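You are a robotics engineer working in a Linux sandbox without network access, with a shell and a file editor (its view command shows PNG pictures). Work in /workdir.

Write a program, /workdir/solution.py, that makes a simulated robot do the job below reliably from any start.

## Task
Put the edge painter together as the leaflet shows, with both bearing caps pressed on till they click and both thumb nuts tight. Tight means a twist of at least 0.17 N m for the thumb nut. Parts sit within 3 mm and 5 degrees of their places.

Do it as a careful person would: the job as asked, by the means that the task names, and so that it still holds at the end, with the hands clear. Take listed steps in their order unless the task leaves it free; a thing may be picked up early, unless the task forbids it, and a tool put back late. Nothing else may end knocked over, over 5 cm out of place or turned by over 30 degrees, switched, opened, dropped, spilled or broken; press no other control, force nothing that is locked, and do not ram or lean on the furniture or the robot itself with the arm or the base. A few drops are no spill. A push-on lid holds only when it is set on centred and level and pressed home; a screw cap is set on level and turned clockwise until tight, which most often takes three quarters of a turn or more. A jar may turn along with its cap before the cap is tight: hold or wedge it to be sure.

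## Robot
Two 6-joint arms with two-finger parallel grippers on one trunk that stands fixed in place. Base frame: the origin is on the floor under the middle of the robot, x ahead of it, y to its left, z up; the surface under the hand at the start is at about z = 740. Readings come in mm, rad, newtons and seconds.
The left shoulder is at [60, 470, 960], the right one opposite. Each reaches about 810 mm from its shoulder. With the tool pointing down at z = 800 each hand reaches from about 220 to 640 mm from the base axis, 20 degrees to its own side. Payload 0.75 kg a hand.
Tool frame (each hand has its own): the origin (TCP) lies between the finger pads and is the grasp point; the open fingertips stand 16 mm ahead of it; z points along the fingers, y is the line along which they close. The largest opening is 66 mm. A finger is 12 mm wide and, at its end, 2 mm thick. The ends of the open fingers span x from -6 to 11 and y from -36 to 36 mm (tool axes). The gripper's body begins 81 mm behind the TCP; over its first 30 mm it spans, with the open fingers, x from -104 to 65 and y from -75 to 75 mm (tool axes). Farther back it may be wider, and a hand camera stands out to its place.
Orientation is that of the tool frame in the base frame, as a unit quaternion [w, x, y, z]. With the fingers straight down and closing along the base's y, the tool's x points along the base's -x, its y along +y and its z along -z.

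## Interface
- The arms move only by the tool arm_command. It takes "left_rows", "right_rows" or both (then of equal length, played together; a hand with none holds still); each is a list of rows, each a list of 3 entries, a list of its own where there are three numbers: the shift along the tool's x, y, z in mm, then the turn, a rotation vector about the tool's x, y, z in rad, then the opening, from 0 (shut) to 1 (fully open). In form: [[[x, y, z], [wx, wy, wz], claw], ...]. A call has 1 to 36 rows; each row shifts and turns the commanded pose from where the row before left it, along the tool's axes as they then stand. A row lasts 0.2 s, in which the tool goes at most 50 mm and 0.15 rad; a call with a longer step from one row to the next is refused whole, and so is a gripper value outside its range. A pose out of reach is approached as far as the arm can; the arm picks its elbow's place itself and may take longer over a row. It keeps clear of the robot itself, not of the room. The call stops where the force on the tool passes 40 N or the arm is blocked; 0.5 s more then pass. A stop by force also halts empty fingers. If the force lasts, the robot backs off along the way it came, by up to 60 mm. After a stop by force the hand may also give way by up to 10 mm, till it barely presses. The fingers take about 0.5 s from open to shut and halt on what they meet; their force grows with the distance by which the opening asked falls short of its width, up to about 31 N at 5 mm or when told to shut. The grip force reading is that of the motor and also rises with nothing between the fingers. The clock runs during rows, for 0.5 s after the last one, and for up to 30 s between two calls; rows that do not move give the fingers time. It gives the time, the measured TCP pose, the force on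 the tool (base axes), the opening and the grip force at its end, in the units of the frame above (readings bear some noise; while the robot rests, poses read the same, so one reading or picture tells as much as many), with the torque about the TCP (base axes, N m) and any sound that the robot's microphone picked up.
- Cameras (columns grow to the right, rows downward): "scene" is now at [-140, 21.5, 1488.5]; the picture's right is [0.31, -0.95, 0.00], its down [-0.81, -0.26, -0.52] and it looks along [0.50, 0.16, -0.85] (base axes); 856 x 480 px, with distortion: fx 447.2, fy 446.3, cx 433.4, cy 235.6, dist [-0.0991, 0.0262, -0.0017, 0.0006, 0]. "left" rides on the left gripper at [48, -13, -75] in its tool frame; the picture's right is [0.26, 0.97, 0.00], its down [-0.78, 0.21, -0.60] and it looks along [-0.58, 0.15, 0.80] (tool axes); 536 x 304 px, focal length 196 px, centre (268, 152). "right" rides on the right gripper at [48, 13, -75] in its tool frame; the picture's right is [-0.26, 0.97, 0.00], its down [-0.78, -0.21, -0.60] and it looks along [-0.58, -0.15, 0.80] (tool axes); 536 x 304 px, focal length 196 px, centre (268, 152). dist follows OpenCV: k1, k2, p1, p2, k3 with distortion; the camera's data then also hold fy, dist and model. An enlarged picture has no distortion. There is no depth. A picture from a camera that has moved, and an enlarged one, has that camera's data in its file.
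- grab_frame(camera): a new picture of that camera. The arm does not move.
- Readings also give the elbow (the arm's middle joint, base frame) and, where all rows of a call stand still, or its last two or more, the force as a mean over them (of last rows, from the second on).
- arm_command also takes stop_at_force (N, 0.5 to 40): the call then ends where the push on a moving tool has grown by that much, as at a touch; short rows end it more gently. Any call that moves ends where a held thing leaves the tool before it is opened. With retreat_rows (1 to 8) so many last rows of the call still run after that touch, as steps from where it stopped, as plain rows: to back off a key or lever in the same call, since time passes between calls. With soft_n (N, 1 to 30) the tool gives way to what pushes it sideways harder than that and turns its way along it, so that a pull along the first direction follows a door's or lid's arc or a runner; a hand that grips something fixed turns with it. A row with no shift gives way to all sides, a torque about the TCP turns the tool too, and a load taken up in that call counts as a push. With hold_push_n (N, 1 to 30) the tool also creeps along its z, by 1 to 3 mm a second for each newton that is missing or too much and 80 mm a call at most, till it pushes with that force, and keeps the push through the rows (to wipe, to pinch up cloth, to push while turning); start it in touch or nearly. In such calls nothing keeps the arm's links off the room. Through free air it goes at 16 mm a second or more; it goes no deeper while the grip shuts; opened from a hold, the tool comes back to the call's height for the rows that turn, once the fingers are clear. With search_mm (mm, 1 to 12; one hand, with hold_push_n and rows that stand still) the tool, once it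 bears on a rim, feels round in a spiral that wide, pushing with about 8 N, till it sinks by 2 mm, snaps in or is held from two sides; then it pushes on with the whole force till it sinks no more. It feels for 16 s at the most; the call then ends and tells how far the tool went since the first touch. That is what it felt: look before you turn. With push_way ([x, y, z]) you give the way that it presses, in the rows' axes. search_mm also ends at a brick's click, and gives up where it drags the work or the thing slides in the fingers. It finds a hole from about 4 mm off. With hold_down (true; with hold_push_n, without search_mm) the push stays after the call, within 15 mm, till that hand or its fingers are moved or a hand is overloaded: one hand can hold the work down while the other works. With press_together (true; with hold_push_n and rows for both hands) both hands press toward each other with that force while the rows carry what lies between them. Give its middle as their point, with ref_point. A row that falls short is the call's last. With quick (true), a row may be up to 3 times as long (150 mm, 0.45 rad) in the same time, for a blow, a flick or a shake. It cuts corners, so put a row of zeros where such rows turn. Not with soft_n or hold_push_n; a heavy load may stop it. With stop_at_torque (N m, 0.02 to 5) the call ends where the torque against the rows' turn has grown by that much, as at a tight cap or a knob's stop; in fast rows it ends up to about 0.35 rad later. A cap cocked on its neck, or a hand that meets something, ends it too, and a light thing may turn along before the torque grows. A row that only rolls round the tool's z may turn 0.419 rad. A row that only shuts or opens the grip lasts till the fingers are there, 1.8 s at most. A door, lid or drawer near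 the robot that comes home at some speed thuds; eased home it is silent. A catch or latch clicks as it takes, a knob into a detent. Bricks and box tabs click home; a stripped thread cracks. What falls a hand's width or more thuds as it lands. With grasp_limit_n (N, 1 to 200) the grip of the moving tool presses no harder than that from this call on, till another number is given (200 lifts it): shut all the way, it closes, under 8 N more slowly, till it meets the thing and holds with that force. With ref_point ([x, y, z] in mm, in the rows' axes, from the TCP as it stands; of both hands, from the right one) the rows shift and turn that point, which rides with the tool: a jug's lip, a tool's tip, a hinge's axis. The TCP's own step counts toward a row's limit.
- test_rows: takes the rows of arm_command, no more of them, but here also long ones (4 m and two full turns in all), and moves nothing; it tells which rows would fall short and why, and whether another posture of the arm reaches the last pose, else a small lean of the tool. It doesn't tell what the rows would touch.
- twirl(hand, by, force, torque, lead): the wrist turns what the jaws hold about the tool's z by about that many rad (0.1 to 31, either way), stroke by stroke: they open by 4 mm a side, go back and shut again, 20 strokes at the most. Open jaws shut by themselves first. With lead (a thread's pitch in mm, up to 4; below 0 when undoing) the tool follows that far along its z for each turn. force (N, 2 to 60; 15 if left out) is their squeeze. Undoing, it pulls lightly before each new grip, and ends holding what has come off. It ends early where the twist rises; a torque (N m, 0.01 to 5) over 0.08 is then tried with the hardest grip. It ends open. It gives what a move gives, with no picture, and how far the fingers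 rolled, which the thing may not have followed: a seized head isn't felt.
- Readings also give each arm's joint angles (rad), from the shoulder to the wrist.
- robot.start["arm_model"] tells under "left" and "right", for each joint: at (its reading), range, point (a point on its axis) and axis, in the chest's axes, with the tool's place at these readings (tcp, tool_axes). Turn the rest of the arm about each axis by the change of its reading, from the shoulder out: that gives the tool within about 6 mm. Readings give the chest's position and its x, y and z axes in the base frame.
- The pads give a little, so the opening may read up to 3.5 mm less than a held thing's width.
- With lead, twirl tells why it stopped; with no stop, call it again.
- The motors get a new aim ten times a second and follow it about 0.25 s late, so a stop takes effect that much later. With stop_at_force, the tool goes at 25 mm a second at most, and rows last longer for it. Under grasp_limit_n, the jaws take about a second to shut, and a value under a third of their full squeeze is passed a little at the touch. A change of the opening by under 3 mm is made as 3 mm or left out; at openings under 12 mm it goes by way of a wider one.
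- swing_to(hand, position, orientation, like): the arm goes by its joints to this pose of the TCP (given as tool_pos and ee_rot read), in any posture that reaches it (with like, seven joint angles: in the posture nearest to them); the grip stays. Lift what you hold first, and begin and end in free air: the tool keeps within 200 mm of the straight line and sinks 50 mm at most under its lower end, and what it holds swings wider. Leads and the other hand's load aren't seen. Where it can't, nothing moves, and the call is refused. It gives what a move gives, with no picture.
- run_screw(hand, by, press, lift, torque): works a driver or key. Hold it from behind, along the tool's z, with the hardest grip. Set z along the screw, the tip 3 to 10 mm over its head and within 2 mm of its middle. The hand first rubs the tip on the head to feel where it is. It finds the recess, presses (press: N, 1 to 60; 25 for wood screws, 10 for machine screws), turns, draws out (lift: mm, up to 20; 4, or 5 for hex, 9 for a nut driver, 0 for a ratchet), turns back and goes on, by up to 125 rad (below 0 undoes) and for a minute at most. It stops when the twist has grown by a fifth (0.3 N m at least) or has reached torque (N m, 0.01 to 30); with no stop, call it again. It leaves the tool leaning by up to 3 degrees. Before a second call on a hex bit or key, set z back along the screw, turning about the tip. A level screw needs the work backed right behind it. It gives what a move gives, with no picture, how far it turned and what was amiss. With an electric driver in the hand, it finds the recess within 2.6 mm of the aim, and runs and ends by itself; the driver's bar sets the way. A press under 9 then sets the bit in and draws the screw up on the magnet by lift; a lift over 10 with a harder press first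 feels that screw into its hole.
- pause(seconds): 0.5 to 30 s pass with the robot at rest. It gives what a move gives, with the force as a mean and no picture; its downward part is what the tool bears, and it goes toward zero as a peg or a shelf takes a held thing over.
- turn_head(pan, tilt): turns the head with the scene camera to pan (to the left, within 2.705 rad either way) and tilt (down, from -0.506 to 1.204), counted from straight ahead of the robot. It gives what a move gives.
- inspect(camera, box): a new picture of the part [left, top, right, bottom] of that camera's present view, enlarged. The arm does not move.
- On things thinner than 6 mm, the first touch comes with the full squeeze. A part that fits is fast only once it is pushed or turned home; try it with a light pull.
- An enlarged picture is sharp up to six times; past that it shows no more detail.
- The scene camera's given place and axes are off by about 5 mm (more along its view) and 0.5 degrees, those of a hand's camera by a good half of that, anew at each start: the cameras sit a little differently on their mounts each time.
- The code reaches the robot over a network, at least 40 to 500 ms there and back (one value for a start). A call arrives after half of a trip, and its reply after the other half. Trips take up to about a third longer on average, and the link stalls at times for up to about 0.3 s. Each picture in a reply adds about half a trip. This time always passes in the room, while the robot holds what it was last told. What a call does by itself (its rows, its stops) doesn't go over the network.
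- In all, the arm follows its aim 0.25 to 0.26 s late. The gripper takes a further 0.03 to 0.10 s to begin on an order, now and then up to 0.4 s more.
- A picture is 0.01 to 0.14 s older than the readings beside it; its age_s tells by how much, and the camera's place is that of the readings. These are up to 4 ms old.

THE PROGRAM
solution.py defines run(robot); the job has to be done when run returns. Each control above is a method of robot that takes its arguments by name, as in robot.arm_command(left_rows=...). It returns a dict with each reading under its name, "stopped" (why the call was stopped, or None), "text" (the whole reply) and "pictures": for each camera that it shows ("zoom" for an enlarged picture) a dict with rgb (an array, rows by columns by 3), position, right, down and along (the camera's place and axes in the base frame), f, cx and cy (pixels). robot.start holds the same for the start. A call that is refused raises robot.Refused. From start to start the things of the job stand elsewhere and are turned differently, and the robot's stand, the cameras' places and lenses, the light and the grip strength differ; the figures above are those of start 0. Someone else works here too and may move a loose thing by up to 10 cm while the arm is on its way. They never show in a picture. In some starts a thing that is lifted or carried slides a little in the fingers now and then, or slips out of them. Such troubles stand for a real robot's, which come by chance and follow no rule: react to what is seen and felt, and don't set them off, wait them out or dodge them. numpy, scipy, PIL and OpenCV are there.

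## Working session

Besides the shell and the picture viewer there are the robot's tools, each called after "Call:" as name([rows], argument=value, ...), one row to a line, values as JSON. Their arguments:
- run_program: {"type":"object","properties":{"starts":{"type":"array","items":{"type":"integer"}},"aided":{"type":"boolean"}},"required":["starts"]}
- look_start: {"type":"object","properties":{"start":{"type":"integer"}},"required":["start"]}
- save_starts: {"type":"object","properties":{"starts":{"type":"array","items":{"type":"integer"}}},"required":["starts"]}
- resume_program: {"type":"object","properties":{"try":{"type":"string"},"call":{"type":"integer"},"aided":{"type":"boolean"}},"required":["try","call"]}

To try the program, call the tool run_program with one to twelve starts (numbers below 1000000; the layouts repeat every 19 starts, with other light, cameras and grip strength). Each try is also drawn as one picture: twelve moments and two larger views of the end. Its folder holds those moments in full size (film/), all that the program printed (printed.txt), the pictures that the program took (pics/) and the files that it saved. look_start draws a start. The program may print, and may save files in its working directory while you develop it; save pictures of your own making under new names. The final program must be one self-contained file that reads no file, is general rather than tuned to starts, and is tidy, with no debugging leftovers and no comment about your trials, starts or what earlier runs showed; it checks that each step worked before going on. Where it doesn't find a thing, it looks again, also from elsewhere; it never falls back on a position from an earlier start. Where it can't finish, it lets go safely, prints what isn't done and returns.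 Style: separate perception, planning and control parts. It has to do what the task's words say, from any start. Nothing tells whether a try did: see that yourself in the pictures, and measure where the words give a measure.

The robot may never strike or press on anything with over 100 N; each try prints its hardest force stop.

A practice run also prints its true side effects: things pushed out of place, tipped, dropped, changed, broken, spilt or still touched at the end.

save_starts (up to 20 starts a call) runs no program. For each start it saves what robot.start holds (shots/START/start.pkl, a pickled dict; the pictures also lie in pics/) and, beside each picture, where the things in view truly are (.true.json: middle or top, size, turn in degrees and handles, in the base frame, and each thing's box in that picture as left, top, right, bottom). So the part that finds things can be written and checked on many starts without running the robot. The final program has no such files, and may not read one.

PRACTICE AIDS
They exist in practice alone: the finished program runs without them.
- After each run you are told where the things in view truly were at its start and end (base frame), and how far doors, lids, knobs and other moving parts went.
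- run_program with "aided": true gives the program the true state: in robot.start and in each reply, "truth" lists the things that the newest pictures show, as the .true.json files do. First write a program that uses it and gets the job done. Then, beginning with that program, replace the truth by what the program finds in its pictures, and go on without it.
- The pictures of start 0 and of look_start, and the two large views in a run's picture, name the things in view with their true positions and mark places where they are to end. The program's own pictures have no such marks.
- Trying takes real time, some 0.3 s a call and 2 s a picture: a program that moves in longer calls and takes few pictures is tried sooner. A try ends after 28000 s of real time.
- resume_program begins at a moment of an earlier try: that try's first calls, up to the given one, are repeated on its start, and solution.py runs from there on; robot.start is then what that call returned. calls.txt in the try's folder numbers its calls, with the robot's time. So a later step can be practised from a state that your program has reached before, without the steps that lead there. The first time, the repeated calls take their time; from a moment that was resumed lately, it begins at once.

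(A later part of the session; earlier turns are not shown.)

Call:
run_program(starts=[164,165,166,167,168,169,170,171,172,173,174,175])

```text
start 164: the program ran to its end; ended at 1186 s after 718 calls; force stops 0; side effects: none; picture: runs/055_start164/film.png
truly, at the start (base frame, mm): edge painter frame middle [399.0, 100.0, 772.0], turned -96.0 degrees; paint trough middle [512.0, 227.0, 751.0], turned 41.0 degrees; paint roller middle [282.0, 171.0, 764.0], turned -95.0 degrees; paint wiper middle [535.0, 336.0, 751.0], turned 10.0 degrees; guide deck middle [450.0, -184.0, 748.0], turned 158.0 degrees; bearing cap middle [485.0, 7.0, 745.0], turned 76.0 degrees; bearing cap middle [379.0, -13.0, 745.0], turned 14.0 degrees; thumb nut middle [295.0, -127.0, 747.0], turned 117.0 degrees; thumb nut middle [523.0, 74.0, 747.0], turned -128.0 degrees; roller cradle middle [282.0, 171.0, 754.0], turned -95.0 degrees; oval turn lock middle [395.0, 395.0, 749.0], turned -90.0 degrees; knurled handle nut middle [320.0, 410.0, 748.0], turned -90.0 degrees; name card frame middle [480.0, 400.0, 744.0], turned -90.0 degrees; edge painter leaflet middle [684.0, 125.0, 873.0], turned -89.0 degrees; knurled handle nut middle [265.0, 410.0, 748.0], turned -90.0 degrees; strap keeper middle [385.0, 475.0, 744.0], turned -90.0 degrees
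truly, at the end (base frame, mm): edge painter frame middle [395.0, 101.0, 772.0], turned -99.0 degrees; paint trough middle [395.0, 101.0, 763.0], turned -99.0 degrees; paint roller middle [395.0, 100.0, 779.0], turned -99.0 degrees; paint wiper middle [399.0, 127.0, 775.0], turned 81.0 degrees; guide deck middle [395.0, 100.0, 798.0], turned -99.0 degrees; bearing cap middle [372.0, 104.0, 792.0], turned 81.0 degrees; bearing cap middle [419.0, 97.0, 792.0], turned -99.0 degrees; thumb nut middle [413.0, 35.0, 800.0], turned 167.0 degrees; thumb nut middle [378.0, 166.0, 800.0], turned -17.0 degrees; rivet cap middle [320.0, 471.0, 745.0], turned -90.0 degrees; knurled handle nut middle [320.0, 410.0, 748.0], turned -90.0 degrees; strap keeper middle [385.0, 475.0, 744.0], turned -90.0 degrees; rivet cap middle [320.0, 523.0, 745.0], turned -90.0 degrees; rivet cap middle [265.0, 471.0, 745.0], turned -90.0 degrees; long divider middle [336.0, -590.0, 762.0], turned -90.0 degrees; short divider middle [304.0, -590.0, 762.0], turned -90.0 degrees
The edge painter is put together.

start 165: the program ran to its end; ended at 1369 s after 866 calls; force stops 0; side effects: none; picture: runs/055_start165/film.png
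truly, at the start (base frame, mm): edge painter frame middle [518.0, 57.0, 772.0], turned -174.0 degrees; paint trough middle [354.0, -5.0, 751.0], turned -143.0 degrees; paint roller middle [458.0, 185.0, 764.0], turned -111.0 degrees; paint wiper middle [459.0, 323.0, 751.0], turned -102.0 degrees; guide deck middle [550.0, -88.0, 748.0], turned -15.0 degrees; bearing cap middle [525.0, -213.0, 745.0], turned -82.0 degrees; bearing cap middle [360.0, 149.0, 745.0], turned -124.0 degrees; thumb nut middle [420.0, -64.0, 747.0], turned -161.0 degrees; thumb nut middle [382.0, -148.0, 747.0], turned 126.0 degrees; roller cradle middle [458.0, 184.0, 754.0], turned -111.0 degrees; knurled handle nut middle [370.0, 410.0, 748.0], turned -90.0 degrees; oval turn lock middle [445.0, 395.0, 749.0], turned -90.0 degrees; knurled handle nut middle [315.0, 410.0, 748.0], turned -90.0 degrees; name card frame middle [530.0, 400.0, 744.0], turned -90.0 degrees; rivet cap middle [370.0, 471.0, 745.0], turned -90.0 degrees; rivet cap middle [315.0, 471.0, 745.0], turned -90.0 degrees
truly, at the end (base frame, mm): edge painter frame middle [377.0, 45.0, 772.0], turned -176.0 degrees; paint trough middle [377.0, 45.0, 763.0], turned 4.0 degrees; paint roller middle [377.0, 46.0, 779.0], turned -176.0 degrees; guide deck middle [377.0, 45.0, 798.0], turned 4.0 degrees; bearing cap middle [378.0, 22.0, 792.0], turned -176.0 degrees; bearing cap middle [375.0, 69.0, 793.0], turned 3.0 degrees; thumb nut middle [317.0, 13.0, 800.0], turned -178.0 degrees; thumb nut middle [437.0, 77.0, 800.0], turned 162.0 degrees; rivet cap middle [315.0, 471.0, 745.0], turned -90.0 degrees; knurled handle nut middle [315.0, 410.0, 748.0], turned -90.0 degrees; rivet cap middle [370.0, 471.0, 745.0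], turned -90.0 degrees; knurled handle nut middle [370.0, 410.0, 748.0], turned -90.0 degrees; short divider middle [322.0, -590.0, 762.0], turned -90.0 degrees; rivet cap middle [315.0, 523.0, 745.0], turned -90.0 degrees; short divider middle [290.0, -590.0, 762.0], turned -90.0 degrees; short divider middle [354.0, -590.0, 762.0], turned -90.0 degrees
Trouble: the wiper is not where it was
The edge painter is put together.

start 166: the program ran to its end; ended at 1231 s after 938 calls; force stops 0; side effects: none; picture: runs/055_start166/film.png
truly, at the start (base frame, mm): edge painter frame middle [480.0, 20.0, 772.0], turned -90.0 degrees; paint trough middle [557.0, 152.0, 751.0], turned -86.0 degrees; paint roller middle [446.0, 175.0, 764.0], turned -87.0 degrees; paint wiper middle [555.0, 52.0, 751.0], turned 161.0 degrees; guide deck middle [481.0, -225.0, 748.0], turned -100.0 degrees; bearing cap middle [332.0, 37.0, 745.0], turned -55.0 degrees; bearing cap middle [347.0, -150.0, 745.0], turned -35.0 degrees; thumb nut middle [376.0, 35.0, 747.0], turned 68.0 degrees; thumb nut middle [369.0, -62.0, 747.0], turned -178.0 degrees; roller cradle middle [446.0, 174.0, 754.0], turned -87.0 degrees; knurled handle nut middle [315.0, 360.0, 748.0], turned -90.0 degrees; knurled handle nut middle [370.0, 360.0, 748.0], turned -90.0 degrees; oval turn lock middle [445.0, 345.0, 749.0], turned -90.0 degrees; name card frame middle [530.0, 350.0, 744.0], turned -90.0 degrees; rivet cap middle [315.0, 421.0, 745.0], turned -90.0 degrees; rivet cap middle [370.0, 421.0, 745.0], turned -90.0 degrees
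truly, at the end (base frame, mm): edge painter frame middle [319.0, 6.0, 772.0], turned -92.0 degrees; paint trough middle [318.0, 6.0, 763.0], turned -92.0 degrees; paint roller middle [318.0, 6.0, 779.0], turned 88.0 degrees; paint wiper middle [319.0, 33.0, 775.0], turned 88.0 degrees; guide deck middle [318.0, 6.0, 798.0], turned 88.0 degrees; bearing cap middle [295.0, 7.0, 792.0], turned -92.0 degrees; bearing cap middle [342.0, 5.0, 792.0], turned 88.0 degrees; thumb nut middle [293.0, 69.0, 800.0], turned 115.0 degrees; thumb nut middle [345.0, -57.0, 800.0], turned -75.0 degrees; rivet cap middle [315.0, 473.0, 745.0], turned -90.0 degrees; rivet cap middle [370.0, 473.0, 745.0], turned -90.0 degrees; rivet cap middle [315.0, 421.0, 745.0], turned -90.0 degrees; rivet cap middle [370.0, 421.0, 745.0], turned -90.0 degrees; rivet cap middle [315.0, 525.0, 745.0], turned -90.0 degrees; rivet cap middle [370.0, 525.0, 745.0], turned -90.0 degrees; case lid middle [440.0, -400.0, 767.0], turned 0.0 degrees
The edge painter is put together.

start 167: the program ran to its end; ended at 1274 s after 873 calls; force stops 0; side effects: none; picture: runs/055_start167/film.png
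truly, at the start (base frame, mm): edge painter frame middle [469.0, 10.0, 772.0], turned 102.0 degrees; paint trough middle [613.0, 170.0, 751.0], turned -100.0 degrees; paint roller middle [404.0, 163.0, 764.0], turned -102.0 degrees; paint wiper middle [328.0, 80.0, 751.0], turned 110.0 degrees; guide deck middle [479.0, -154.0, 748.0], turned 6.0 degrees; bearing cap middle [610.0, 34.0, 745.0], turned 68.0 degrees; bearing cap middle [481.0, 230.0, 745.0], turned -42.0 degrees; thumb nut middle [366.0, -127.0, 747.0], turned -1.0 degrees; thumb nut middle [490.0, -251.0, 747.0], turned 25.0 degrees; roller cradle middle [404.0, 162.0, 754.0], turned -102.0 degrees; knurled handle nut middle [365.0, 360.0, 748.0], turned -90.0 degrees; knurled handle nut middle [420.0, 360.0, 748.0], turned -90.0 degrees; case lid middle [490.0, -400.0, 767.0], turned 0.0 degrees; oval turn lock middle [495.0, 345.0, 749.0], turned -90.0 degrees; rivet cap middle [365.0, 421.0, 745.0], turned -90.0 degrees; rivet cap middle [420.0, 421.0, 745.0], turned -90.0 degrees
truly, at the end (base frame, mm): edge painter frame middle [377.0, 35.0, 772.0], turned 92.0 degrees; paint trough middle [378.0, 35.0, 763.0], turned -88.0 degrees; paint roller middle [377.0, 35.0, 779.0], turned -88.0 degrees; paint wiper middle [377.0, 61.0, 775.0], turned 92.0 degrees; guide deck middle [377.0, 36.0, 798.0], turned 92.0 degrees; bearing cap middle [354.0, 34.0, 792.0], turned 92.0 degrees; thumb nut middle [407.0, -26.0, 800.0], turned 64.0 degrees; thumb nut middle [347.0, 96.0, 800.0], turned 109.0 degrees; rivet cap middle [365.0, 473.0, 745.0], turned -90.0 degrees; rivet cap middle [365.0, 421.0, 745.0], turned -90.0 degrees; rivet cap middle [365.0, 525.0, 745.0], turned -90.0 degrees; rivet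 cap middle [420.0, 473.0, 745.0], turned -90.0 degrees; rivet cap middle [420.0, 421.0, 745.0], turned -90.0 degrees; knurled handle nut middle [365.0, 360.0, 748.0], turned -90.0 degrees; rivet cap middle [420.0, 525.0, 745.0], turned -90.0 degrees; short divider middle [340.0, -640.0, 762.0], turned -90.0 degrees
Trouble: the wiper is not where it was
Trouble: the deck slipped out of the fingers
Trouble: the thumb nut slipped out of the fingers
The edge painter is put together.

start 168: the program ran to its end; ended at 1096 s after 840 calls; force stops 0; side effects: none; picture: runs/055_start168/film.png
truly, at the start (base frame, mm): edge painter frame middle [423.0, 136.0, 772.0], turned -87.0 degrees; paint trough middle [316.0, 179.0, 751.0], turned -20.0 degrees; paint roller middle [282.0, 273.0, 764.0], turned -65.0 degrees; paint wiper middle [474.0, 360.0, 751.0], turned 124.0 degrees; guide deck middle [518.0, -78.0, 748.0], turned -85.0 degrees; bearing cap middle [343.0, -10.0, 745.0], turned 152.0 degrees; bearing cap middle [400.0, -172.0, 745.0], turned -21.0 degrees; thumb nut middle [526.0, 88.0, 747.0], turned -46.0 degrees; thumb nut middle [372.0, -81.0, 747.0], turned -78.0 degrees; case lid middle [390.0, -300.0, 767.0], turned 0.0 degrees; roller cradle middle [282.0, 273.0, 754.0], turned -65.0 degrees; oval turn lock middle [395.0, 445.0, 749.0], turned -90.0 degrees; knurled handle nut middle [320.0, 460.0, 748.0], turned -90.0 degrees; knurled handle nut middle [265.0, 460.0, 748.0], turned -90.0 degrees
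truly, at the end (base frame, mm): edge painter frame middle [422.0, 136.0, 772.0], turned -91.0 degrees; paint trough middle [422.0, 136.0, 763.0], turned -91.0 degrees; paint roller middle [422.0, 136.0, 779.0], turned -91.0 degrees; paint wiper middle [422.0, 162.0, 775.0], turned 89.0 degrees; guide deck middle [422.0, 136.0, 798.0], turned -91.0 degrees; bearing cap middle [446.0, 136.0, 793.0], turned 89.0 degrees; bearing cap middle [399.0, 136.0, 792.0], turned 89.0 degrees; thumb nut middle [395.0, 198.0, 800.0], turned 38.0 degrees; thumb nut middle [450.0, 74.0, 800.0], turned -6.0 degrees; long divider middle [336.0, -540.0, 762.0], turned -90.0 degrees; short divider middle [304.0, -540.0, 762.0], turned -90.0 degrees; knurled handle nut middle [320.0, 460.0, 748.0], turned -90.0 degrees; short divider middle [272.0, -540.0, 762.0], turned -90.0 degrees; rivet cap middle [320.0, 521.0, 745.0], turned -90.0 degrees; knurled handle nut middle [265.0, 460.0, 748.0], turned -90.0 degrees; short divider middle [240.0, -540.0, 762.0], turned -90.0 degrees
The edge painter is put together.

start 169: the program ran to its end; ended at 1397 s after 935 calls; force stops 0; side effects: none; picture: runs/055_start169/film.png
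truly, at the start (base frame, mm): edge painter frame middle [503.0, 55.0, 772.0], turned -79.0 degrees; paint trough middle [515.0, 365.0, 751.0], turned 2.0 degrees; paint roller middle [559.0, 236.0, 764.0], turned -123.0 degrees; paint wiper middle [449.0, 178.0, 751.0], turned 149.0 degrees; guide deck middle [573.0, -121.0, 748.0], turned 3.0 degrees; bearing cap middle [333.0, 245.0, 745.0], turned 66.0 degrees; bearing cap middle [344.0, -97.0, 745.0], turned -39.0 degrees; thumb nut middle [400.0, 160.0, 747.0], turned 32.0 degrees; thumb nut middle [464.0, -98.0, 747.0], turned 44.0 degrees; roller cradle middle [559.0, 236.0, 754.0], turned -123.0 degrees; knurled handle nut middle [365.0, 460.0, 748.0], turned -90.0 degrees; knurled handle nut middle [420.0, 460.0, 748.0], turned -90.0 degrees; oval turn lock middle [495.0, 445.0, 749.0], turned -90.0 degrees; rivet cap middle [365.0, 521.0, 745.0], turned -90.0 degrees; rivet cap middle [420.0, 521.0, 745.0], turned -90.0 degrees; name card frame middle [580.0, 450.0, 744.0], turned -90.0 degrees
truly, at the end (base frame, mm): edge painter frame middle [386.0, 37.0, 772.0], turned -90.0 degrees; paint trough middle [386.0, 38.0, 763.0], turned -89.0 degrees; paint roller middle [385.0, 38.0, 779.0], turned 90.0 degrees; paint wiper middle [385.0, 64.0, 775.0], turned 91.0 degrees; guide deck middle [386.0, 37.0, 798.0], turned 90.0 degrees; bearing cap middle [409.0, 38.0, 792.0], turned 90.0 degrees; bearing cap middle [362.0, 37.0, 792.0], turned 90.0 degrees; thumb nut middle [357.0, 99.0, 800.0], turned 50.0 degrees; thumb nut middle [414.0, -24.0, 800.0], turned 120.0 degrees; short divider middle [340.0, -540.0, 762.0], turned -90.0 degrees; short divider middle [372.0, -540.0, 762.0], turned -90.0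 degrees; knurled handle nut middle [365.0, 460.0, 748.0], turned -90.0 degrees; short divider middle [404.0, -540.0, 762.0], turned -90.0 degrees; rivet cap middle [365.0, 521.0, 745.0], turned -90.0 degrees; knurled handle nut middle [420.0, 460.0, 748.0], turned -90.0 degrees; long divider middle [436.0, -540.0, 762.0], turned -90.0 degrees
Trouble: the roller slipped out of the fingers
Trouble: the bearing cap slipped out of the fingers
The edge painter is put together.

start 170: the program ran to its end; ended at 1286 s after 788 calls; force stops 0; side effects: none; picture: runs/055_start170/film.png
truly, at the start (base frame, mm): edge painter frame middle [480.0, 20.0, 772.0], turned -90.0 degrees; paint trough middle [565.0, 60.0, 751.0], turned 104.0 degrees; paint roller middle [371.0, 94.0, 764.0], turned -112.0 degrees; paint wiper middle [278.0, -224.0, 751.0], turned -5.0 degrees; guide deck middle [522.0, -214.0, 748.0], turned 80.0 degrees; bearing cap middle [332.0, 24.0, 745.0], turned -176.0 degrees; bearing cap middle [454.0, 195.0, 745.0], turned -85.0 degrees; thumb nut middle [521.0, 191.0, 747.0], turned -135.0 degrees; thumb nut middle [332.0, -133.0, 747.0], turned 69.0 degrees; roller cradle middle [371.0, 94.0, 754.0], turned -112.0 degrees; case lid middle [440.0, -400.0, 767.0], turned 0.0 degrees; knurled handle nut middle [315.0, 360.0, 748.0], turned -90.0 degrees; knurled handle nut middle [370.0, 360.0, 748.0], turned -90.0 degrees; oval turn lock middle [445.0, 345.0, 749.0], turned -90.0 degrees; rivet cap middle [315.0, 421.0, 745.0], turned -90.0 degrees; rivet cap middle [370.0, 421.0, 745.0], turned -90.0 degrees
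truly, at the end (base frame, mm): edge painter frame middle [397.0, -33.0, 772.0], turned -128.0 degrees; paint trough middle [396.0, -34.0, 763.0], turned 52.0 degrees; paint roller middle [396.0, -33.0, 779.0], turned 52.0 degrees; paint wiper middle [380.0, -54.0, 775.0], turned 52.0 degrees; guide deck middle [397.0, -34.0, 798.0], turned 52.0 degrees; bearing cap middle [415.0, -48.0, 792.0], turned 52.0 degrees; bearing cap middle [378.0, -19.0, 792.0], turned 52.0 degrees; thumb nut middle [412.0, 33.0, 800.0], turned -89.0 degrees; thumb nut middle [381.0, -100.0, 800.0], turned 51.0 degrees; rivet cap middle [315.0, 473.0, 745.0], turned -90.0 degrees; rivet cap middle [370.0, 473.0, 745.0], turned -90.0 degrees; rivet cap middle [315.0, 421.0, 745.0], turned -90.0 degrees; rivet cap middle [315.0, 525.0, 745.0], turned -90.0 degrees; rivet cap middle [370.0, 421.0, 745.0], turned -90.0 degrees; rivet cap middle [370.0, 525.0, 745.0], turned -90.0 degrees; case lid middle [440.0, -400.0, 767.0], turned 0.0 degrees
The edge painter is put together.

start 171: the program ran to its end; ended at 1166 s after 877 calls; force stops 0; side effects: none; picture: runs/055_start171/film.png
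truly, at the start (base frame, mm): edge painter frame middle [414.0, 89.0, 772.0], turned -171.0 degrees; paint trough middle [440.0, 307.0, 751.0], turned 124.0 degrees; paint roller middle [354.0, 273.0, 764.0], turned -74.0 degrees; paint wiper middle [287.0, 116.0, 751.0], turned 105.0 degrees; guide deck middle [456.0, -90.0, 748.0], turned -3.0 degrees; bearing cap middle [444.0, -233.0, 745.0], turned 29.0 degrees; bearing cap middle [235.0, 118.0, 745.0], turned -75.0 degrees; thumb nut middle [507.0, -6.0, 747.0], turned -14.0 degrees; thumb nut middle [347.0, -186.0, 747.0], turned -154.0 degrees; roller cradle middle [354.0, 272.0, 754.0], turned -74.0 degrees; knurled handle nut middle [265.0, 410.0, 748.0], turned -90.0 degrees; knurled handle nut middle [320.0, 410.0, 748.0], turned -90.0 degrees; case lid middle [390.0, -350.0, 767.0], turned 0.0 degrees
truly, at the end (base frame, mm): edge painter frame middle [411.0, 92.0, 772.0], turned -167.0 degrees; paint trough middle [411.0, 92.0, 763.0], turned -168.0 degrees; paint roller middle [411.0, 92.0, 779.0], turned -168.0 degrees; paint wiper middle [385.0, 87.0, 775.0], turned 13.0 degrees; guide deck middle [411.0, 92.0, 798.0], turned -167.0 degrees; bearing cap middle [406.0, 115.0, 792.0], turned 13.0 degrees; bearing cap middle [416.0, 69.0, 793.0], turned -167.0 degrees; thumb nut middle [357.0, 51.0, 800.0], turned -18.0 degrees; thumb nut middle [466.0, 133.0, 800.0], turned -137.0 degrees; rivet cap middle [320.0, 471.0, 745.0], turned -90.0 degrees; knurled handle nut middle [320.0, 410.0, 748.0], turned -90.0 degrees; rivet cap middle [320.0, 523.0, 745.0], turned -90.0 degrees; strap keeper middle [385.0, 475.0, 744.0], turned -90.0 degrees; rivet cap middle [265.0, 471.0, 745.0], turned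 -90.0 degrees; knurled handle nut middle [265.0, 410.0, 748.0], turned -90.0 degrees; long divider middle [336.0, -590.0, 762.0], turned -90.0 degrees
The edge painter is put together.

start 172: the program ran to its end; ended at 1027 s after 819 calls; force stops 0; side effects: none; picture: runs/055_start172/film.png
truly, at the start (base frame, mm): edge painter frame middle [400.0, 95.0, 772.0], turned 173.0 degrees; paint trough middle [498.0, 245.0, 751.0], turned 34.0 degrees; paint roller middle [402.0, 231.0, 764.0], turned -66.0 degrees; paint wiper middle [227.0, 136.0, 751.0], turned -139.0 degrees; guide deck middle [427.0, -96.0, 748.0], turned 54.0 degrees; bearing cap middle [495.0, 179.0, 745.0], turned -14.0 degrees; bearing cap middle [413.0, 336.0, 745.0], turned -74.0 degrees; thumb nut middle [296.0, 241.0, 747.0], turned -138.0 degrees; thumb nut middle [246.0, -114.0, 747.0], turned 77.0 degrees; name card frame middle [480.0, 450.0, 744.0], turned -90.0 degrees; oval turn lock middle [395.0, 445.0, 749.0], turned -90.0 degrees; roller cradle middle [402.0, 231.0, 754.0], turned -66.0 degrees; knurled handle nut middle [320.0, 460.0, 748.0], turned -90.0 degrees; ring tab middle [497.0, 540.0, 758.0], turned 0.0 degrees; strap keeper middle [385.0, 525.0, 744.0], turned -90.0 degrees; rivet cap middle [320.0, 521.0, 745.0], turned -90.0 degrees
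truly, at the end (base frame, mm): edge painter frame middle [401.0, 95.0, 772.0], turned 175.0 degrees; paint trough middle [401.0, 95.0, 763.0], turned 175.0 degrees; paint roller middle [401.0, 95.0, 779.0], turned -5.0 degrees; paint wiper middle [375.0, 98.0, 775.0], turned -5.0 degrees; guide deck middle [401.0, 95.0, 798.0], turned -5.0 degrees; bearing cap middle [403.0, 119.0, 792.0], turned 175.0 degrees; bearing cap middle [399.0, 72.0, 792.0], turned 174.0 degrees; thumb nut middle [336.0, 73.0, 800.0], turned -22.0 degrees; thumb nut middle [465.0, 117.0, 800.0], turned -158.0 degrees; long divider middle [336.0, -540.0, 762.0], turned -90.0 degrees; short divider middle [304.0, -540.0, 762.0], turned -90.0 degrees; short divider middle [272.0, -540.0, 762.0], turned -90.0 degrees; knurled handle nut middle [320.0, 460.0, 748.0], turned -90.0 degrees; knurled handle nut middle [265.0, 460.0, 748.0], turned -90.0 degrees; rivet cap middle [320.0, 521.0, 745.0], turned -90.0 degrees; short divider middle [240.0, -540.0, 762.0], turned -90.0 degrees
The edge painter is put together.

start 173: the program ran to its end; ended at 1312 s after 896 calls; force stops 0; side effects: none; picture: runs/055_start173/film.png
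truly, at the start (base frame, mm): edge painter frame middle [452.0, 70.0, 772.0], turned -166.0 degrees; paint trough middle [615.0, 10.0, 751.0], turned 76.0 degrees; paint roller middle [481.0, 184.0, 764.0], turned -108.0 degrees; paint wiper middle [388.0, -25.0, 751.0], turned 41.0 degrees; guide deck middle [538.0, -220.0, 748.0], turned 74.0 degrees; bearing cap middle [648.0, 116.0, 745.0], turned -170.0 degrees; bearing cap middle [495.0, -51.0, 745.0], turned 68.0 degrees; thumb nut middle [428.0, -109.0, 747.0], turned -104.0 degrees; thumb nut middle [445.0, -182.0, 747.0], turned -18.0 degrees; roller cradle middle [481.0, 183.0, 754.0], turned -108.0 degrees; knurled handle nut middle [365.0, 360.0, 748.0], turned -90.0 degrees; knurled handle nut middle [420.0, 360.0, 748.0], turned -90.0 degrees; oval turn lock middle [495.0, 345.0, 749.0], turned -90.0 degrees; rivet cap middle [365.0, 421.0, 745.0], turned -90.0 degrees; rivet cap middle [420.0, 421.0, 745.0], turned -90.0 degrees; name card frame middle [580.0, 350.0, 744.0], turned -90.0 degrees
truly, at the end (base frame, mm): edge painter frame middle [421.0, 78.0, 772.0], turned -167.0 degrees; paint trough middle [420.0, 78.0, 763.0], turned -168.0 degrees; paint roller middle [421.0, 78.0, 779.0], turned -167.0 degrees; guide deck middle [420.0, 78.0, 798.0], turned 13.0 degrees; bearing cap middle [426.0, 55.0, 792.0], turned -167.0 degrees; bearing cap middle [416.0, 101.0, 792.0], turned 12.0 degrees; thumb nut middle [475.0, 119.0, 800.0], turned -114.0 degrees; thumb nut middle [366.0, 37.0, 800.0], turned -74.0 degrees; rivet cap middle [365.0, 473.0, 745.0], turned -90.0 degrees; rivet cap middle [365.0, 421.0, 745.0], turned -90.0 degrees; rivet cap middle [365.0, 525.0, 745.0], turned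 -90.0 degrees; rivet cap middle [420.0, 473.0, 745.0], turned -90.0 degrees; rivet cap middle [420.0, 421.0, 745.0], turned -90.0 degrees; knurled handle nut middle [365.0, 360.0, 748.0], turned -90.0 degrees; rivet cap middle [420.0, 525.0, 745.0], turned -90.0 degrees; knurled handle nut middle [420.0, 360.0, 748.0], turned -90.0 degrees
The edge painter is put together.

start 174: the program ran to its end; ended at 1042 s after 809 calls; force stops 0; side effects: none; picture: runs/055_start174/film.png
truly, at the start (base frame, mm): edge painter frame middle [418.0, 94.0, 772.0], turned -165.0 degrees; paint trough middle [498.0, 235.0, 751.0], turned 116.0 degrees; paint roller middle [284.0, 235.0, 764.0], turned -89.0 degrees; paint wiper middle [269.0, -97.0, 751.0], turned -131.0 degrees; guide deck middle [432.0, -176.0, 748.0], turned 70.0 degrees; bearing cap middle [287.0, 91.0, 745.0], turned 80.0 degrees; bearing cap middle [342.0, -210.0, 745.0], turned 84.0 degrees; thumb nut middle [456.0, -53.0, 747.0], turned -125.0 degrees; thumb nut middle [323.0, -73.0, 747.0], turned -2.0 degrees; case lid middle [390.0, -350.0, 767.0], turned 0.0 degrees; roller cradle middle [284.0, 235.0, 754.0], turned -89.0 degrees; edge painter leaflet middle [682.0, 53.0, 873.0], turned -100.0 degrees; knurled handle nut middle [265.0, 410.0, 748.0], turned -90.0 degrees; knurled handle nut middle [320.0, 410.0, 748.0], turned -90.0 degrees
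truly, at the end (base frame, mm): edge painter frame middle [419.0, 94.0, 772.0], turned -167.0 degrees; paint trough middle [418.0, 93.0, 763.0], turned 13.0 degrees; paint roller middle [419.0, 94.0, 779.0], turned -167.0 degrees; paint wiper middle [393.0, 87.0, 775.0], turned -167.0 degrees; guide deck middle [419.0, 94.0, 798.0], turned 13.0 degrees; bearing cap middle [424.0, 71.0, 793.0], turned 13.0 degrees; bearing cap middle [413.0, 117.0, 792.0], turned -167.0 degrees; thumb nut middle [365.0, 52.0, 800.0], turned -124.0 degrees; thumb nut middle [473.0, 135.0, 800.0], turned -5.0 degrees; rivet cap middle [320.0, 471.0, 745.0], turned -90.0 degrees; knurled handle nut middle [320.0, 410.0, 748.0], turned -90.0 degrees; strap keeper middle [385.0, 475.0, 744.0], turned -90.0 degrees; rivet cap middle [320.0, 523.0, 745.0], turned -90.0 degrees; rivet cap middle [265.0, 471.0, 745.0], turned -90.0 degrees; long divider middle [336.0, -590.0, 762.0], turned -90.0 degrees; short divider middle [304.0, -590.0, 762.0], turned -90.0 degrees
The edge painter is put together.

start 175: the program ran to its end; ended at 1106 s after 814 calls; force stops 0; side effects: none; picture: runs/055_start175/film.png
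truly, at the start (base frame, mm): edge painter frame middle [360.0, -153.0, 772.0], turned 175.0 degrees; paint trough middle [458.0, -35.0, 751.0], turned -133.0 degrees; paint roller middle [294.0, 78.0, 764.0], turned -66.0 degrees; paint wiper middle [335.0, -252.0, 751.0], turned -17.0 degrees; guide deck middle [514.0, -294.0, 748.0], turned 85.0 degrees; bearing cap middle [224.0, -65.0, 745.0], turned -116.0 degrees; bearing cap middle [411.0, 59.0, 745.0], turned 17.0 degrees; thumb nut middle [526.0, -165.0, 747.0], turned 116.0 degrees; thumb nut middle [485.0, 61.0, 747.0], turned 37.0 degrees; roller cradle middle [294.0, 77.0, 754.0], turned -66.0 degrees; oval turn lock middle [395.0, 245.0, 749.0], turned -90.0 degrees; knurled handle nut middle [320.0, 260.0, 748.0], turned -90.0 degrees; knurled handle nut middle [265.0, 260.0, 748.0], turned -90.0 degrees; name card frame middle [480.0, 250.0, 744.0], turned -90.0 degrees; rivet cap middle [320.0, 321.0, 745.0], turned -90.0 degrees; strap keeper middle [385.0, 325.0, 744.0], turned -90.0 degrees
truly, at the end (base frame, mm): edge painter frame middle [353.0, -158.0, 772.0], turned 175.0 degrees; paint trough middle [353.0, -158.0, 763.0], turned -5.0 degrees; paint roller middle [353.0, -159.0, 779.0], turned 175.0 degrees; guide deck middle [353.0, -158.0, 798.0], turned 175.0 degrees; bearing cap middle [356.0, -135.0, 792.0], turned -5.0 degrees; bearing cap middle [351.0, -182.0, 792.0], turned 175.0 degrees; thumb nut middle [418.0, -136.0, 800.0], turned -146.0 degrees; thumb nut middle [289.0, -181.0, 800.0], turned 137.0 degrees; case lid middle [390.0, -500.0, 767.0], turned 0.0 degrees; rivet cap middle [320.0, 425.0, 745.0], turned -90.0 degrees; rivet cap middle [265.0, 425.0, 745.0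], turned -90.0 degrees; strap keeper middle [385.0, 405.0, 744.0], turned -90.0 degrees; rivet cap middle [320.0, 373.0, 745.0], turned -90.0 degrees; rivet cap middle [265.0, 373.0, 745.0], turned -90.0 degrees; rolled handle middle [250.0, 620.0, 765.0], turned -90.0 degrees; rivet cap middle [320.0, 321.0, 745.0], turned -90.0 degrees
Trouble: the trough is not where it was
The edge painter is put together.
```

```bash
cd /workdir; ls runs/055_start165 runs/055_start165/film; ls runs/055_start165/pics | tail -5; python3 - <<'E'
import cv2,glob,os,numpy as np
rows=[]
for s in (165,167,173,175):
    fs=sorted((f for f in glob.glob(f'runs/055_start{s}/pics/*.png')),key=lambda f:int(os.path.basename(f).split('_')[0]))
    # last whole hand picture, its zoom, and the last scene zoom
    k=max(i for i,f in enumerate(fs) if 'scene' in f)
    ims=[cv2.resize(cv2.imread(f),(536,304),interpolation=cv2.INTER_AREA) for f in (fs[k+1],fs[-2],fs[-1])]
    ims=[(255*(i/255.)**0.75).astype('u1') for i in ims]
    cv2.putText(ims[0],str(s),(4,18),0,0.6,(0,255,255),2)
    rows.append(np.hstack(ims))
cv2.imwrite('v/a.png',np.vstack(rows))
E
```

```text
runs/055_start165:
calls.txt
film
film.png
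pics
printed.txt
solution.py

runs/055_start165/film:
00_0s.png
01_61s.png
02_102s.png
03_182s.png
04_266s.png
05_390s.png
06_530s.png
07_701s.png
08_823s.png
09_1020s.png
10_1166s.png
11_1369s.png
900_zoom.png
910_left.json
910_left.png
911_zoom.json
911_zoom.png
```

View /workdir/v/a.png

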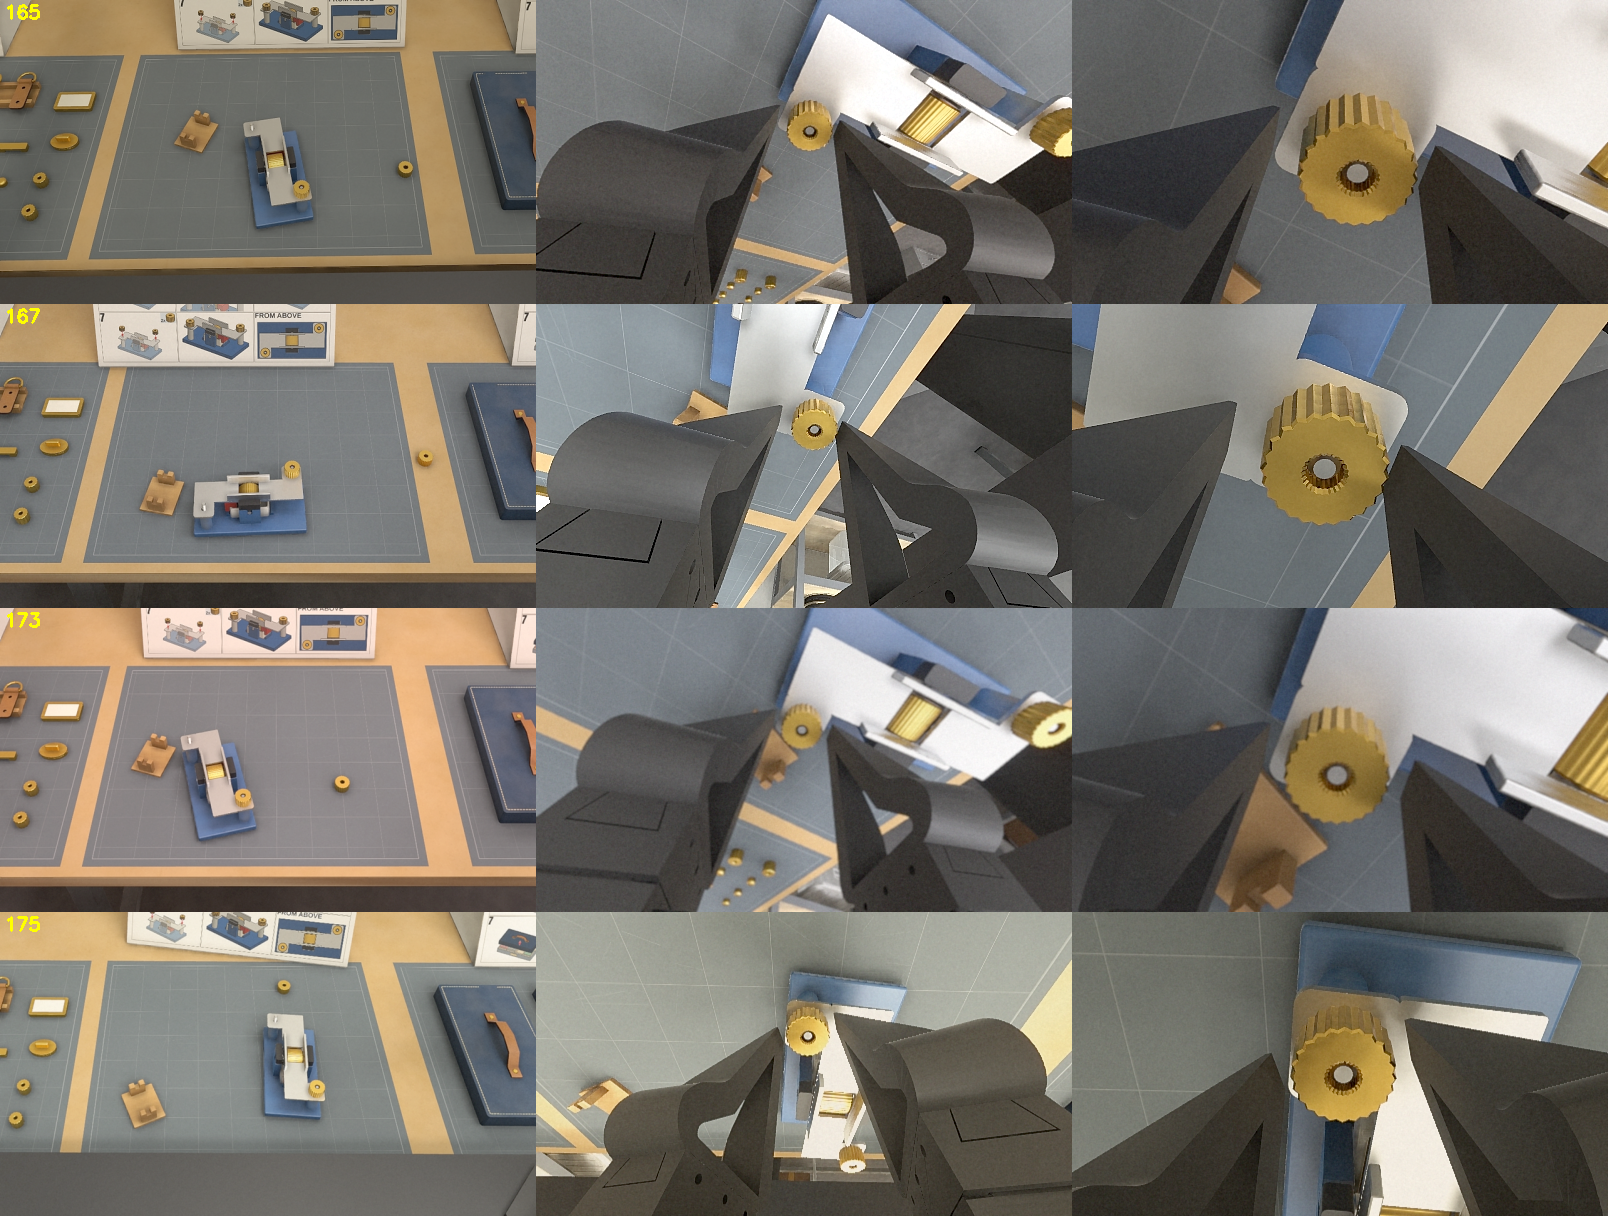

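```bash
cd /workdir; python3 - <<'E'
import cv2,glob,os,numpy as np
rows=[]
for s,back in ((165,3),(167,5),(173,3),(175,3)):
    fs=sorted((f for f in glob.glob(f'runs/055_start{s}/pics/*.png')),key=lambda f:int(os.path.basename(f).split('_')[0]))
    ks=[i for i,f in enumerate(fs) if 'scene' in f]
    k=ks[-back]
    ims=[cv2.resize(cv2.imread(f),(536,304),interpolation=cv2.INTER_AREA) for f in (fs[k+1],fs[k-2],fs[k-1])]
    ims=[(255*(i/255.)**0.75).astype('u1') for i in ims]
    cv2.putText(ims[0],str(s),(4,18),0,0.6,(0,255,255),2)
    rows.append(np.hstack(ims))
cv2.imwrite('v/a.png',np.vstack(rows))
E
```

```text
(no output)
```

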